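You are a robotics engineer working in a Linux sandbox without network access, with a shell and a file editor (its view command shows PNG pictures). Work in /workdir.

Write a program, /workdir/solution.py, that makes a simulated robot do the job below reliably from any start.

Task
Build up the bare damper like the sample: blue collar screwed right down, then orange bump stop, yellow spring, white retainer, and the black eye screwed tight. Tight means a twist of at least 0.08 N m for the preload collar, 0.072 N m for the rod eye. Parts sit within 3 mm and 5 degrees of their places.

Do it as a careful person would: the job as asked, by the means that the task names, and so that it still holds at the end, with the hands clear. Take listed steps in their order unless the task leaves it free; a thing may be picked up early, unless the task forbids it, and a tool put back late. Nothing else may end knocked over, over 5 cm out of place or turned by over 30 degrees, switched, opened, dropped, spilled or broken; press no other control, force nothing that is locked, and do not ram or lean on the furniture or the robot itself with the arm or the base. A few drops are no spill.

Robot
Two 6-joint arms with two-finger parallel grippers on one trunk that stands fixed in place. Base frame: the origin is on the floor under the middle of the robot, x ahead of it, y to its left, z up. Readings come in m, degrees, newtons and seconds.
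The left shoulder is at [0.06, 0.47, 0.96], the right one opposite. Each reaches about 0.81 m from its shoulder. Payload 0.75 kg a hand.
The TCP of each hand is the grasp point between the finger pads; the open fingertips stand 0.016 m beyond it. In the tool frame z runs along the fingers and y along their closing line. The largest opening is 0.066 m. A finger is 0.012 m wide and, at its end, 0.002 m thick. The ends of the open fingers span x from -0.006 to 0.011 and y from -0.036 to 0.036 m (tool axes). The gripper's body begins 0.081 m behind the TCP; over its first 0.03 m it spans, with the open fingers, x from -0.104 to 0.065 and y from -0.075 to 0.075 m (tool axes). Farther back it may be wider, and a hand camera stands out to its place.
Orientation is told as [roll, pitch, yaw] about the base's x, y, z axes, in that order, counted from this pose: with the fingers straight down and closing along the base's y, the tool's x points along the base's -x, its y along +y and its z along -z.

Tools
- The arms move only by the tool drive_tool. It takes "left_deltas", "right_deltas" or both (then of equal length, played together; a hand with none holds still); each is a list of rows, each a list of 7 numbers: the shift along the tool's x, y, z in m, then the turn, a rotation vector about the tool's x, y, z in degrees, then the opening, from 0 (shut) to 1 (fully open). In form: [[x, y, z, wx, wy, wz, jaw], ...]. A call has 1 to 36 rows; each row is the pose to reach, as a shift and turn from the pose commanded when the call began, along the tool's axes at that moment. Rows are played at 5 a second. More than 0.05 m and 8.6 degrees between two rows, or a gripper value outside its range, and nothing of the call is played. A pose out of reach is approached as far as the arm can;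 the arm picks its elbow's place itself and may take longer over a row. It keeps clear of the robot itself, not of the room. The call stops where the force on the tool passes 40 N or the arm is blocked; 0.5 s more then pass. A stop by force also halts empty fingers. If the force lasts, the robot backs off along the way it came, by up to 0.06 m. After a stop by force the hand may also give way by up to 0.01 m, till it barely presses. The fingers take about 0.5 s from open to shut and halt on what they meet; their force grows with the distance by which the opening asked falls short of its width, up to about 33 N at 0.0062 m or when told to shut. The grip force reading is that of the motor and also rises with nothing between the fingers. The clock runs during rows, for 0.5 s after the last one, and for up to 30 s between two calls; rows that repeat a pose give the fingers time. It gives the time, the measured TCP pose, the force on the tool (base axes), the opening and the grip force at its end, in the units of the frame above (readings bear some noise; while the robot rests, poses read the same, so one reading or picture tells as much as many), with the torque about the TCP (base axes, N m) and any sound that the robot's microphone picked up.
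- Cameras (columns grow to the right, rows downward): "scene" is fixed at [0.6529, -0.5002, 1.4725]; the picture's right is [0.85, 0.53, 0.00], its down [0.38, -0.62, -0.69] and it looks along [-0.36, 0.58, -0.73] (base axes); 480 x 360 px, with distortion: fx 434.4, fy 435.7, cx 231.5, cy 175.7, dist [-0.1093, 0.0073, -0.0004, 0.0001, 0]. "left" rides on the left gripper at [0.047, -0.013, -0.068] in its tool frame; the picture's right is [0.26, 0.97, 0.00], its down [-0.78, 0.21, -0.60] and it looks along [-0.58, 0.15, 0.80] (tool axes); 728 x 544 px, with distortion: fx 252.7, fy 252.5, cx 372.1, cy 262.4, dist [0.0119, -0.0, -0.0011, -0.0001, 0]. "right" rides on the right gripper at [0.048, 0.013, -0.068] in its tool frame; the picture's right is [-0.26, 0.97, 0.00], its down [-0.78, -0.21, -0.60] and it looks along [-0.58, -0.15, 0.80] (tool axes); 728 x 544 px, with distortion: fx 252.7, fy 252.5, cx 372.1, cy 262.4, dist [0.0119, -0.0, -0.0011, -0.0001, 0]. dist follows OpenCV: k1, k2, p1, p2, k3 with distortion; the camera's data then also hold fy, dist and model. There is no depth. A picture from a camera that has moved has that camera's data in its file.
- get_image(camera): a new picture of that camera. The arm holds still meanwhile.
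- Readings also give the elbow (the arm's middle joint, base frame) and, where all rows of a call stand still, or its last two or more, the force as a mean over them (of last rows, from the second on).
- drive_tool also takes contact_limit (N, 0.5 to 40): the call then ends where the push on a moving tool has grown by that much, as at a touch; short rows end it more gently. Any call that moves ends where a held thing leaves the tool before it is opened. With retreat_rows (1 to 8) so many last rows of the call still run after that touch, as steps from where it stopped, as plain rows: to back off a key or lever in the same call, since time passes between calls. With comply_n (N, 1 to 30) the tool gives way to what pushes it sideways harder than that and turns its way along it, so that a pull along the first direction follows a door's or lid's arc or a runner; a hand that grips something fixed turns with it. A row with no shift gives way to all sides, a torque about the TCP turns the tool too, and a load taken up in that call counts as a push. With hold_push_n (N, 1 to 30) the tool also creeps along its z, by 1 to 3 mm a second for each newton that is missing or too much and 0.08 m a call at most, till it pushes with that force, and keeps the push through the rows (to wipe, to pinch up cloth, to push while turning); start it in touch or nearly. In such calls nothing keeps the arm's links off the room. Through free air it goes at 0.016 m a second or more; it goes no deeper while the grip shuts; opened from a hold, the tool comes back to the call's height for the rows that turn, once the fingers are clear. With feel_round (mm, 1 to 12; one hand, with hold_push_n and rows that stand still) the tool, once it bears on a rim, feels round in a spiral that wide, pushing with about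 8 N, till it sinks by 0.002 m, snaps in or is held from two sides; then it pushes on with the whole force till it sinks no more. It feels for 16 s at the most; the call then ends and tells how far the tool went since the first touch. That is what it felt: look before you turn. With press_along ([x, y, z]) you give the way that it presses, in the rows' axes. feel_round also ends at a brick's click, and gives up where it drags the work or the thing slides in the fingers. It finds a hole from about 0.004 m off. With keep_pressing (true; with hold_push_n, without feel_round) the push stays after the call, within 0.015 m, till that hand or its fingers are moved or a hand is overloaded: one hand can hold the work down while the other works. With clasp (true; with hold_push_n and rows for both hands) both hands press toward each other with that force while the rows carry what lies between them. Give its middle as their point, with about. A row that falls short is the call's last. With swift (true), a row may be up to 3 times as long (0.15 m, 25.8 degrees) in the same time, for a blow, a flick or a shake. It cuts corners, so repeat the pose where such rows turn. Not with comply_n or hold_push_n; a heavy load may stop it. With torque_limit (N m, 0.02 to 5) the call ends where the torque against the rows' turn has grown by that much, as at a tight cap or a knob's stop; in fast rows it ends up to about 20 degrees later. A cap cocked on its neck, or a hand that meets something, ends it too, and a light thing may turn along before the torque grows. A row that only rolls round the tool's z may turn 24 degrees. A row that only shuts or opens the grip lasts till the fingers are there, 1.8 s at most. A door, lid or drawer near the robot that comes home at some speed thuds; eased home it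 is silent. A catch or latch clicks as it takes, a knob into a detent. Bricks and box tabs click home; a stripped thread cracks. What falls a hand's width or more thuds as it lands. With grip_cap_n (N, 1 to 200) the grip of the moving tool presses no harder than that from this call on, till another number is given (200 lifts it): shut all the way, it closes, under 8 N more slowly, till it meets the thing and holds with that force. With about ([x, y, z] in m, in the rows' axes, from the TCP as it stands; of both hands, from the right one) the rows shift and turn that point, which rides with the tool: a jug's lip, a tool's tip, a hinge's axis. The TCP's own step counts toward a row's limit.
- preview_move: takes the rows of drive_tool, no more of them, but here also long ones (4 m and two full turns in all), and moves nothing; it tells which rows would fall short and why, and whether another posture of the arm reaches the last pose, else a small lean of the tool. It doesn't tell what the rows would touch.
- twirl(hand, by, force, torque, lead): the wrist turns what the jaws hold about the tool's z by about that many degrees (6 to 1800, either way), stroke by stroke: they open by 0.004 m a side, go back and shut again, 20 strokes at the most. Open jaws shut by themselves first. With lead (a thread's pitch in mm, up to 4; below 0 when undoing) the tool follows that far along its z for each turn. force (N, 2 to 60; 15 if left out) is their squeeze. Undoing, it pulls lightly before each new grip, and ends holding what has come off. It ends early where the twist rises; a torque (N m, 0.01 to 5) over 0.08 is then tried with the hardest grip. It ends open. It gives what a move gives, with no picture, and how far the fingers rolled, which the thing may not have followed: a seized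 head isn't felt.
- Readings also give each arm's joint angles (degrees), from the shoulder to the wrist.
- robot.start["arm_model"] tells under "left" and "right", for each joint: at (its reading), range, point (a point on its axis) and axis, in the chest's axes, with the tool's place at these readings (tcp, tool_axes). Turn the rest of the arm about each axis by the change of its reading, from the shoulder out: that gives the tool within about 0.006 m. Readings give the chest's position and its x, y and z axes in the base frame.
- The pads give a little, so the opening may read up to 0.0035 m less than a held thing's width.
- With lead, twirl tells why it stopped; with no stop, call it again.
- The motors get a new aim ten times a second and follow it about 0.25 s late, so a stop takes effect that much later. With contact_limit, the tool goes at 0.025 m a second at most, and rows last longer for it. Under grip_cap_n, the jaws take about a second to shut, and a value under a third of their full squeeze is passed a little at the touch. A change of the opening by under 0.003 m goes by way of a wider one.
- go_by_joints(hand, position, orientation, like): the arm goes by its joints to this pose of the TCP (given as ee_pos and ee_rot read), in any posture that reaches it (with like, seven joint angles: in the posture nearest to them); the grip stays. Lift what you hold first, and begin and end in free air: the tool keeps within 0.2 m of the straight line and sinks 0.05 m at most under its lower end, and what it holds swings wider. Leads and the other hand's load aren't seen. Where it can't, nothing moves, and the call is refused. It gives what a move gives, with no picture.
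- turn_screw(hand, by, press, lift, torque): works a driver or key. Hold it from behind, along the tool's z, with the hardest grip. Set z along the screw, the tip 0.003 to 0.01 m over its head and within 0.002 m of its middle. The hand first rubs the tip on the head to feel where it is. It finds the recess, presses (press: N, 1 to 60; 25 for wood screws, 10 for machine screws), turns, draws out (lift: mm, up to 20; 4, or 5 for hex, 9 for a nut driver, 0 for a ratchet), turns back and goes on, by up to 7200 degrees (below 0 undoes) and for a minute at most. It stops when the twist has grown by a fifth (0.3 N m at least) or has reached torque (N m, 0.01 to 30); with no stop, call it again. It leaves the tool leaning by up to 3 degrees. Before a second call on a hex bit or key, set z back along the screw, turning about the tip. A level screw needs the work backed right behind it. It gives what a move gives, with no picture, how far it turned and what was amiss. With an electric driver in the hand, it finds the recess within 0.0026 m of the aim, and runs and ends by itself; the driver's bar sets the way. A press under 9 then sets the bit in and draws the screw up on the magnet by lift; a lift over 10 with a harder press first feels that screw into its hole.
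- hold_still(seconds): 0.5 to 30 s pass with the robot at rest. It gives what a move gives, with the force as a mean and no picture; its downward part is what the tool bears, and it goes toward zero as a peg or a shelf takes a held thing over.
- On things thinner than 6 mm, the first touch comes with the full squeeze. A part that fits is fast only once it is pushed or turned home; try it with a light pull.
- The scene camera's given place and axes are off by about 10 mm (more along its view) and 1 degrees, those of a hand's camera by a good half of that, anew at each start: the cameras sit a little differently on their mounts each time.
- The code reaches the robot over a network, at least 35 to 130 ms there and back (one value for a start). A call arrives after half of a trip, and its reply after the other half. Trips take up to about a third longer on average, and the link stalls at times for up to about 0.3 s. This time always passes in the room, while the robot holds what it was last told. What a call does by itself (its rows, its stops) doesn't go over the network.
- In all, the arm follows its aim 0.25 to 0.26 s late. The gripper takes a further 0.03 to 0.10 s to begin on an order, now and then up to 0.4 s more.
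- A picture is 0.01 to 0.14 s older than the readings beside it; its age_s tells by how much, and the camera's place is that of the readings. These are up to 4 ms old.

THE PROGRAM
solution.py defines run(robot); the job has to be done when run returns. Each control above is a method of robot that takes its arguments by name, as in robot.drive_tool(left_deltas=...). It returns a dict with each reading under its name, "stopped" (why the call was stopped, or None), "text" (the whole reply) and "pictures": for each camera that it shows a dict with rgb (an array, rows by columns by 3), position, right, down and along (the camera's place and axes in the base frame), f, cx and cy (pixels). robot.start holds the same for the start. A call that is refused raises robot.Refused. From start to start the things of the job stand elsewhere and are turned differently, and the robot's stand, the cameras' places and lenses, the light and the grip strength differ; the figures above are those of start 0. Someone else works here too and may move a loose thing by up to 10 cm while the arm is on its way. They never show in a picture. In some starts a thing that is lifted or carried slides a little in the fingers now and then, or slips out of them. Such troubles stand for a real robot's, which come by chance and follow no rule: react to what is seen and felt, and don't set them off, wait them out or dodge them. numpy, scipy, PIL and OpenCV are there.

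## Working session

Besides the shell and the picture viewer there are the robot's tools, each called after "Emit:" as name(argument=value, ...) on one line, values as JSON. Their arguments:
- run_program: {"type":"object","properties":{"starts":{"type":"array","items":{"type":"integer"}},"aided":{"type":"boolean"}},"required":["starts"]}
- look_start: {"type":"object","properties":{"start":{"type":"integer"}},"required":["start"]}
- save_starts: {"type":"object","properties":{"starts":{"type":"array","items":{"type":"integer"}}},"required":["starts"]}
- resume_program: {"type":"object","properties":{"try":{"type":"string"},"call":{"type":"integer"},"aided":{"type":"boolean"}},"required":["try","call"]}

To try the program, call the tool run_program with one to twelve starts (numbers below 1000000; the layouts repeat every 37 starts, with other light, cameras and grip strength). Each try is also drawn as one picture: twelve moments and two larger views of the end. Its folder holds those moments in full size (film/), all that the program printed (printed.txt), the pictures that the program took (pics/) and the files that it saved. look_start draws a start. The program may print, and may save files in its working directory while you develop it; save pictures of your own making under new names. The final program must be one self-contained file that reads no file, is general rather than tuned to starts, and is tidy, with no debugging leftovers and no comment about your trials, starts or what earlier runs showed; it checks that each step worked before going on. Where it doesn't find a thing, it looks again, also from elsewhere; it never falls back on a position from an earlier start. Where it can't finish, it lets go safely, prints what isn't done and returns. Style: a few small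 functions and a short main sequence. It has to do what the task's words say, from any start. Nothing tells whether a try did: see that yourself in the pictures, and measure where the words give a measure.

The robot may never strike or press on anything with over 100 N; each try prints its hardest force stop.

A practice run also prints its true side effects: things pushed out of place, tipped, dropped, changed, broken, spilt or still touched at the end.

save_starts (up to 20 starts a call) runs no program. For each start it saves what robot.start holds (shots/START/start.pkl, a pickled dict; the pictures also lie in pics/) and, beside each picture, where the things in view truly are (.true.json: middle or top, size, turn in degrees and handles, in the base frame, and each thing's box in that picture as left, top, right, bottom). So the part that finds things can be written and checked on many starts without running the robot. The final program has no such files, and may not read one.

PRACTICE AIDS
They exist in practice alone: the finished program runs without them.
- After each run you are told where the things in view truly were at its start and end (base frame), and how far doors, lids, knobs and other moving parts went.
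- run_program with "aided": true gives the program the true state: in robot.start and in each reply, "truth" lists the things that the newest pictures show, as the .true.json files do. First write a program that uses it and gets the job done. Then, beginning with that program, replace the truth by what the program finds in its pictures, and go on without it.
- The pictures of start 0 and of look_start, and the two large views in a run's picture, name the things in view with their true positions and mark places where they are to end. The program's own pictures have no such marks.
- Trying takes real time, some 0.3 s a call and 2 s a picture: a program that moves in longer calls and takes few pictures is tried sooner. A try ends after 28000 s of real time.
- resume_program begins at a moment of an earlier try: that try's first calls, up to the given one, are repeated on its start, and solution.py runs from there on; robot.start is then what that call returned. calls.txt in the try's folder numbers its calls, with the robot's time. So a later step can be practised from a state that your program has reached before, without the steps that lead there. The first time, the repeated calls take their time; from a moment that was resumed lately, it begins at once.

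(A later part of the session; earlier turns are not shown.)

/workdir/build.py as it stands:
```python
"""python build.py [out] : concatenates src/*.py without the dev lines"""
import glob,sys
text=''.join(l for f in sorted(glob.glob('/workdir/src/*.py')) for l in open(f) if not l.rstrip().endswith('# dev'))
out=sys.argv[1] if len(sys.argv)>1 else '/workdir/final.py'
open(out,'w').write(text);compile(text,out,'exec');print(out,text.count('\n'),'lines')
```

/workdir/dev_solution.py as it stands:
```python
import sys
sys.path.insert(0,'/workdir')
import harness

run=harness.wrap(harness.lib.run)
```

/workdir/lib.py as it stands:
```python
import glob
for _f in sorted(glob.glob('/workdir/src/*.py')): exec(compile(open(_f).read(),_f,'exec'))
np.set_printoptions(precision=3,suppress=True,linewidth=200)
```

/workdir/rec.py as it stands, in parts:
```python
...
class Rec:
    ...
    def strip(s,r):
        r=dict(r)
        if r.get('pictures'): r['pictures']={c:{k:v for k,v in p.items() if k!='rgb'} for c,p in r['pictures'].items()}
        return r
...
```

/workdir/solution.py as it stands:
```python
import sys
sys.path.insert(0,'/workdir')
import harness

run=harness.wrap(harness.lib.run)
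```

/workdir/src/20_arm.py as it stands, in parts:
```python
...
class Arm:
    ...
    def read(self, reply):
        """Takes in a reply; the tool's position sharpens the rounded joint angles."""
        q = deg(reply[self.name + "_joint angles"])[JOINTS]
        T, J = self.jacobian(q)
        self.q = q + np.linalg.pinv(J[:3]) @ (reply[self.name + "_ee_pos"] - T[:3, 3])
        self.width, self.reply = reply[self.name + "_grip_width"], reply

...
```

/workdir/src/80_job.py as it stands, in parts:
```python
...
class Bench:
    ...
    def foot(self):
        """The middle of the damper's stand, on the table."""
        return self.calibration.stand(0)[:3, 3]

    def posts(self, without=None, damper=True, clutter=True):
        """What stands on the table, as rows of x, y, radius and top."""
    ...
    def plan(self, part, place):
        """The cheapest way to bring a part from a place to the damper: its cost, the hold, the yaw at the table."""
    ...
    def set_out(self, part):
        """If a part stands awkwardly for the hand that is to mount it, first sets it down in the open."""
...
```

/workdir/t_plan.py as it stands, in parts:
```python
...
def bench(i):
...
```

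```bash
cd /workdir; cat > t_plan3.py <<'E'
from t_plan import *
import lib,collections
rng=np.random.default_rng(int(sys.argv[1]));N=collections.Counter()
for i in range(int(sys.argv[1])%2,37,2):
    B=bench(i)
    if B is None: continue
    g=GRID[::40,::40].reshape(-1,2);B.bare=g[(g[:,0]>.22)&(g[:,0]<.6)&(abs(g[:,1])<.35)]
    o=[];t0=time.time()
    for p in PARTS:
        keep=B.places[p];s=''
        for k in range(3):
            q=keep
            while k:
                a=rng.uniform(0,6.28);q=keep+rng.uniform(.06,.1)*np.array([np.cos(a),np.sin(a),0]);P=B.posts(p)
                if (norm(P[:,:2]-q[:2],axis=1)-P[:,2]-p.radius).min()>0.008 and q[0]>.22: break
            B.places[p]=q;relay=[]
            lib.print=lambda *a:relay.append(a);B.bring=lambda *a:None;B.withdraw=lambda *a:None
            B.set_out(p);c,h,y=B.plan(p,B.places[p])
            kind='NONE' if h is None else 'relay' if relay else 'direct';N[kind,k>0]+=1
            s+=' NONE%s'%q[:2].round(2) if h is None else ' %3.1f%s'%(c+(relay[0][3] if relay else 0),'R' if relay else ' ')
        o.append(s)
        B.calibration.covers[0].append((p.radius,p.seat,p.seat+p.height));del B.places[p]
    print(str(i).ljust(2),B.foot[:2].round(2),'|'.join(o),round(time.time()-t0),flush=True)
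print(N)
E
(python t_plan3.py 0 > /tmp/a.txt 2>&1 & python t_plan3.py 1 > /tmp/b.txt 2>&1; wait); cat /tmp/a.txt /tmp/b.txt
```

```text
0  [ 0.48 -0.  ]  0.9  1.5  1.6 | 0.3  0.3  0.4 | 0.8  0.6  1.0 | 0.3  0.5  0.5 | 1.1  4.2  1.4  3
2  [0.48 0.01]  2.0  1.7  1.7 | 0.6  0.7  0.9 | 0.6  0.6  0.6 | 0.9  0.4  0.5 | 2.5R 1.5  1.9  2
4  [ 0.44 -0.09]  0.2  0.3  0.0 | 0.2  0.8  0.0 | 0.0  0.2  0.0 | 0.3  0.3  0.5 | 0.5  0.3  2.1  3
6  [ 0.48 -0.14]  2.2R 1.4R 2.1R| 0.0  0.0  0.5 | 0.0  0.8  0.0 | 0.3  1.5R 0.3 | 0.3  0.5  0.5  2
8  [0.44 0.01]  0.3  0.0  1.2 | 0.1  0.6  0.3 | 0.1  0.3  0.1 | 0.1  1.8R 0.0 | 0.0  0.7  0.7  3
10 [ 0.44 -0.14]  0.3  0.0  0.3 | 0.0  0.0  0.0 | 0.2  0.0  0.0 | 0.5  0.5  0.5 | 0.5  1.6  0.5  2
14 [ 0.43 -0.04]  0.0  0.8  0.8 | 0.0  0.8  0.2 | 0.6  0.6  1.1 | 0.3  0.9  0.5 | 0.3  0.3  0.7  2
20 [ 0.44 -0.14]  0.2  1.0  0.7 | 0.3  0.0  0.0 | 0.0  0.2R 0.0 | 0.3  0.5  2.3R| 0.3  0.3  0.5  2
22 [ 0.48 -0.  ]  1.8R 0.9  2.2 | 0.3  0.5  2.3 | 0.6  0.6  0.6 | 0.8  0.6  NONE[ 0.55 -0.02]| 1.1  1.5  1.1  7
28 [0.44 0.06]  0.2  0.3  0.3 | 0.3  0.3  1.2 | 0.3  0.0  0.3 | 0.5  0.8  0.3 | 0.0  0.0  0.3  2
30 [0.44 0.01]  0.8R 0.3R 0.3R| 0.1  0.0  0.2 | 0.1  0.3  0.3 | 0.3  0.2  0.0 | 0.3  0.0  0.0  2
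34 [ 0.44 -0.14]  0.2  0.3  0.2 | 0.5  1.2R 0.0 | 0.0  0.0  0.0 | 0.3  0.4  0.3 | 0.5  0.5  0.5  2
36 [ 0.44 -0.14]  1.4  0.0  0.0 | 0.2  0.7R 1.9 | 0.0  0.0  0.0 | 2.0  1.4  0.5 | 0.3  0.5  0.5  4
Counter({('direct', True): 119, ('direct', False): 61, ('relay', True): 10, ('relay', False): 4, ('NONE', True): 1})
1  [ 0.43 -0.04]  0.7  0.5R 0.0 | 0.0  0.7  0.3 | 0.6  0.8  0.6 | 0.0  0.5  0.3 | 0.2  0.3  2.6R 2
3  [ 0.44 -0.09]  1.5  0.3R 1.0 | 0.0  0.0  0.0 | 0.8  2.0  0.0 | 0.5  0.5  0.5 | 0.2  1.1  0.3  2
5  [ 0.43 -0.09]  0.0  2.5R 0.5R| 0.0  1.8  1.5 | 2.0  0.8  0.8 | 0.1  0.0  1.0 | 0.2  0.3  0.0  2
11 [0.48 0.01]  1.1  1.6  2.1 | 0.4  1.8  0.4 | 0.7  0.6  0.6 | 0.9  0.9  0.4 | 1.1  1.1  1.1  3
13 [ 0.48 -0.  ]  0.9  2.1  0.9 | 0.3  0.4  0.3 | 0.8  0.6  0.6 | 0.6  0.3  1.5 | 1.1  1.1  1.5  3
17 [0.48 0.07]  1.1R 0.5  0.2 | 0.8  0.3  1.0 | 0.0  0.2  0.0 | 1.5R 0.2  1.7 | 0.3  0.3  0.3  3
19 [ 0.43 -0.04]  0.0  0.0  1.2R| 0.5  0.0  0.0 | 0.8  0.8  1.0 | 0.3  0.0  0.5 | 0.5  0.8  1.0  2
21 [ 0.48 -0.09]  0.8  0.0  0.3R| 0.1  0.2  0.3 | 1.3  0.0  0.0R| 0.5  0.3  0.5 | 0.5  0.0  0.0  2
29 [ 0.48 -0.  ]  1.4  0.9  1.9 | 0.3  0.3  0.4 | 0.6  0.6  0.6 | 1.3  0.8  1.1 | 1.1  2.6  1.6  4
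33 [ 0.44 -0.14]  0.2  0.0  0.0 | 0.3  0.0  0.2 | 0.3R 1.6  0.3R| 0.3  2.1  1.0 | 0.5  0.3  0.5  4
Counter({('direct', True): 91, ('direct', False): 47, ('relay', True): 9, ('relay', False): 3})
```

```bash
cd /workdir; python build.py solution.py; grep -n "TRUTH\|EVENT\|CHECK" solution.py
```

```text
solution.py 1318 lines
```

Emit:
run_program(starts=[61,62,63,64])

```text
start 61: the program ran to its end; ended at 733 s after 337 calls; force stops 0; side effects: none; picture: runs/029_start61/film.png
truly, at the start (base frame, m): bump stop middle [0.353, 0.089, 0.756], turned 113.0 degrees; coil spring middle [0.483, 0.073, 0.787], turned 74.0 degrees; spring retainer middle [0.334, -0.091, 0.754], turned -169.0 degrees; preload collar middle [0.389, 0.026, 0.754], turned -133.0 degrees; rod eye middle [0.321, -0.223, 0.765], turned 22.0 degrees; narrow model wheel middle [0.575, -0.135, 0.771], turned -40.0 degrees; wide model wheel middle [0.58, -0.24, 0.776], turned -90.0 degrees; cooling head middle [0.41, -0.455, 0.764], turned -90.0 degrees; model shock absorber middle [0.567, 0.05, 0.757], turned -90.0 degrees; hub carrier middle [0.567, 0.139, 0.766], turned -120.0 degrees; shock absorber rod middle [0.592, 0.05, 0.757], slid to -0.0 (shut 0.0, open 0.011); model shock absorber middle [0.567, 0.085, 0.757], turned -90.0 degrees; hub carrier middle [0.568, 0.186, 0.766], turned -70.0 degrees; silencer middle [0.515, -0.428, 0.757], turned -90.0 degrees; narrow model wheel middle [0.68, -0.135, 0.771], turned -15.0 degrees
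truly, at the end (base frame, m): bump stop middle [0.435, -0.04, 0.844], turned 128.0 degrees; coil spring middle [0.434, -0.04, 0.833], turned 103.0 degrees; spring retainer middle [0.435, -0.04, 0.869], turned 81.0 degrees; preload collar middle [0.435, -0.04, 0.791], turned -66.0 degrees; rod eye middle [0.435, -0.04, 0.889], turned -48.0 degrees; cooling head middle [0.41, -0.455, 0.764], turned -90.0 degrees; cylinder liner middle [0.39, -0.525, 0.755], turned -90.0 degrees; silencer middle [0.515, -0.428, 0.757], turned -90.0 degrees; wide model wheel middle [0.58, -0.24, 0.776], turned -90.0 degrees
truly, parts that move: shock absorber rod slides from 0 (shut) to 11 (open) mm: -0 at the start, -0 to -0 on the way, -0 at the end; tester switch slides from 0 (shut) to 10 (open) mm: 0 at the start, 0 to 0 on the way, 0 at the end; tester knob turns from 0 (shut) to 135 (open) degrees: 45 at the start, 45 to 45 on the way, 45 at the end; servo arm turns from -70 (shut) to 70 (open) degrees: 20 at the start, 20 to 20 on the way, 20 at the end; top desk cabinet drawer slides from 0 (shut) to 315 (open) mm: 0 at the start, 0 to 0 on the way, 0 at the end
The damper is built up.

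start 62: the program ran to its end; ended at 797 s after 426 calls; force stops 0; side effects: none; picture: runs/029_start62/film.png
truly, at the start (base frame, m): bump stop middle [0.399, 0.018, 0.756], turned 0.0 degrees; coil spring middle [0.4, 0.089, 0.787], turned 121.0 degrees; spring retainer middle [0.419, -0.122, 0.754], turned 54.0 degrees; preload collar middle [0.512, 0.054, 0.754], turned -176.0 degrees; rod eye middle [0.344, 0.046, 0.765], turned 157.0 degrees; narrow model wheel middle [0.625, -0.135, 0.771], turned -40.0 degrees; wide model wheel middle [0.63, -0.24, 0.776], turned -90.0 degrees; hub carrier middle [0.618, 0.186, 0.766], turned -70.0 degrees; hub carrier middle [0.617, 0.139, 0.766], turned -120.0 degrees; model shock absorber middle [0.617, 0.085, 0.757], turned -90.0 degrees; model shock absorber middle [0.617, 0.05, 0.757], turned -90.0 degrees; cooling head middle [0.46, -0.455, 0.764], turned -90.0 degrees; shock absorber rod middle [0.642, 0.085, 0.757], slid to -0.0 (shut 0.0, open 0.011)
truly, at the end (base frame, m): bump stop middle [0.485, -0.04, 0.844], turned 28.0 degrees; coil spring middle [0.485, -0.04, 0.833], turned 92.0 degrees; spring retainer middle [0.485, -0.04, 0.869], turned 41.0 degrees; preload collar middle [0.485, -0.04, 0.791], turned 123.0 degrees; rod eye middle [0.485, -0.04, 0.889], turned 91.0 degrees; cooling head middle [0.46, -0.455, 0.764], turned -90.0 degrees; silencer middle [0.565, -0.428, 0.757], turned -90.0 degrees
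truly, parts that move: shock absorber rod slides from 0 (shut) to 11 (open) mm: -0 at the start, -0 to -0 on the way, -0 at the end; tester switch slides from 0 (shut) to 10 (open) mm: 0 at the start, 0 to 0 on the way, 0 at the end; tester knob turns from 0 (shut) to 135 (open) degrees: 45 at the start, 45 to 45 on the way, 45 at the end; servo arm turns from -70 (shut) to 70 (open) degrees: 20 at the start, 20 to 20 on the way, 20 at the end; top desk cabinet drawer slides from 0 (shut) to 315 (open) mm: 0 at the start, 0 to 0 on the way, 0 at the end
The damper is built up.

start 63: the program ran to its end; ended at 800 s after 397 calls; force stops 0; side effects: none; picture: runs/029_start63/film.png
truly, at the start (base frame, m): bump stop middle [0.349, 0.142, 0.756], turned -134.0 degrees; coil spring middle [0.392, 0.102, 0.787], turned -80.0 degrees; spring retainer middle [0.447, -0.148, 0.754], turned -3.0 degrees; preload collar middle [0.489, 0.117, 0.754], turned 145.0 degrees; rod eye middle [0.345, -0.061, 0.765], turned -64.0 degrees
truly, at the end (base frame, m): bump stop middle [0.485, -0.04, 0.844], turned -119.0 degrees; coil spring middle [0.485, -0.04, 0.833], turned -84.0 degrees; spring retainer middle [0.485, -0.04, 0.869], turned 86.0 degrees; preload collar middle [0.485, -0.04, 0.791], turned 150.0 degrees; rod eye middle [0.485, -0.04, 0.889], turned 151.0 degrees; cooling head middle [0.46, -0.455, 0.764], turned -90.0 degrees; cylinder liner middle [0.44, -0.525, 0.755], turned -90.0 degrees; silencer middle [0.565, -0.428, 0.757], turned -90.0 degrees
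truly, parts that move: shock absorber rod slides from 0 (shut) to 11 (open) mm: -0 at the start, -0 to -0 on the way, -0 at the end; tester switch slides from 0 (shut) to 10 (open) mm: 0 at the start, 0 to 0 on the way, 0 at the end; tester knob turns from 0 (shut) to 135 (open) degrees: 45 at the start, 45 to 45 on the way, 45 at the end; servo arm turns from -70 (shut) to 70 (open) degrees: 20 at the start, 20 to 20 on the way, 20 at the end; top desk cabinet drawer slides from 0 (shut) to 315 (open) mm: 0 at the start, 0 to 0 on the way, 0 at the end
The damper is built up.

start 64: the program ran to its end; ended at 737 s after 346 calls; force stops 0; side effects: none; picture: runs/029_start64/film.png
truly, at the start (base frame, m): bump stop middle [0.307, 0.192, 0.756], turned 72.0 degrees; coil spring middle [0.414, 0.142, 0.787], turned -91.0 degrees; spring retainer middle [0.369, -0.143, 0.754], turned -96.0 degrees; preload collar middle [0.337, 0.096, 0.754], turned -67.0 degrees; rod eye middle [0.39, -0.06, 0.765], turned -79.0 degrees; wheel nut middle [0.565, 0.24, 0.78], turned -120.0 degrees; wheel nut middle [0.565, 0.285, 0.78], turned -70.0 degrees; hub carrier middle [0.567, 0.239, 0.766], turned -120.0 degrees; hub carrier middle [0.568, 0.286, 0.766], turned -70.0 degrees; model shock absorber middle [0.567, 0.185, 0.757], turned -90.0 degrees; wide model wheel middle [0.58, -0.14, 0.776], turned -90.0 degrees; cooling head middle [0.41, -0.355, 0.764], turned -90.0 degrees; model shock absorber middle [0.567, 0.15, 0.757], turned -90.0 degrees; narrow model wheel middle [0.575, -0.035, 0.771], turned -40.0 degrees; shock absorber rod middle [0.592, 0.185, 0.757], slid to -0.0 (shut 0.0, open 0.011); shock absorber rod middle [0.592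, 0.15, 0.757], slid to -0.0 (shut 0.0, open 0.011)
truly, at the end (base frame, m): bump stop middle [0.435, 0.06, 0.844], turned 152.0 degrees; coil spring middle [0.435, 0.061, 0.833], turned -96.0 degrees; spring retainer middle [0.435, 0.06, 0.869], turned -104.0 degrees; preload collar middle [0.435, 0.06, 0.791], turned -95.0 degrees; rod eye middle [0.435, 0.06, 0.889], turned -147.0 degrees; cooling head middle [0.41, -0.355, 0.764], turned -90.0 degrees; cylinder liner middle [0.39, -0.425, 0.755], turned -90.0 degrees; silencer middle [0.515, -0.328, 0.757], turned -90.0 degrees; hub carrier middle [0.568, 0.286, 0.766], turned -70.0 degrees
truly, parts that move: shock absorber rod slides from 0 (shut) to 11 (open) mm: -0 at the start, -0 to -0 on the way, -0 at the end; tester switch slides from 0 (shut) to 10 (open) mm: 0 at the start, 0 to 0 on the way, 0 at the end; servo arm turns from -70 (shut) to 70 (open) degrees: 20 at the start, 20 to 20 on the way, 20 at the end; tester knob turns from 0 (shut) to 135 (open) degrees: 45 at the start, 45 to 45 on the way, 45 at the end; top desk cabinet drawer slides from 0 (shut) to 315 (open) mm: 0 at the start, 0 to 0 on the way, 0 at the end
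The damper is built up.
```

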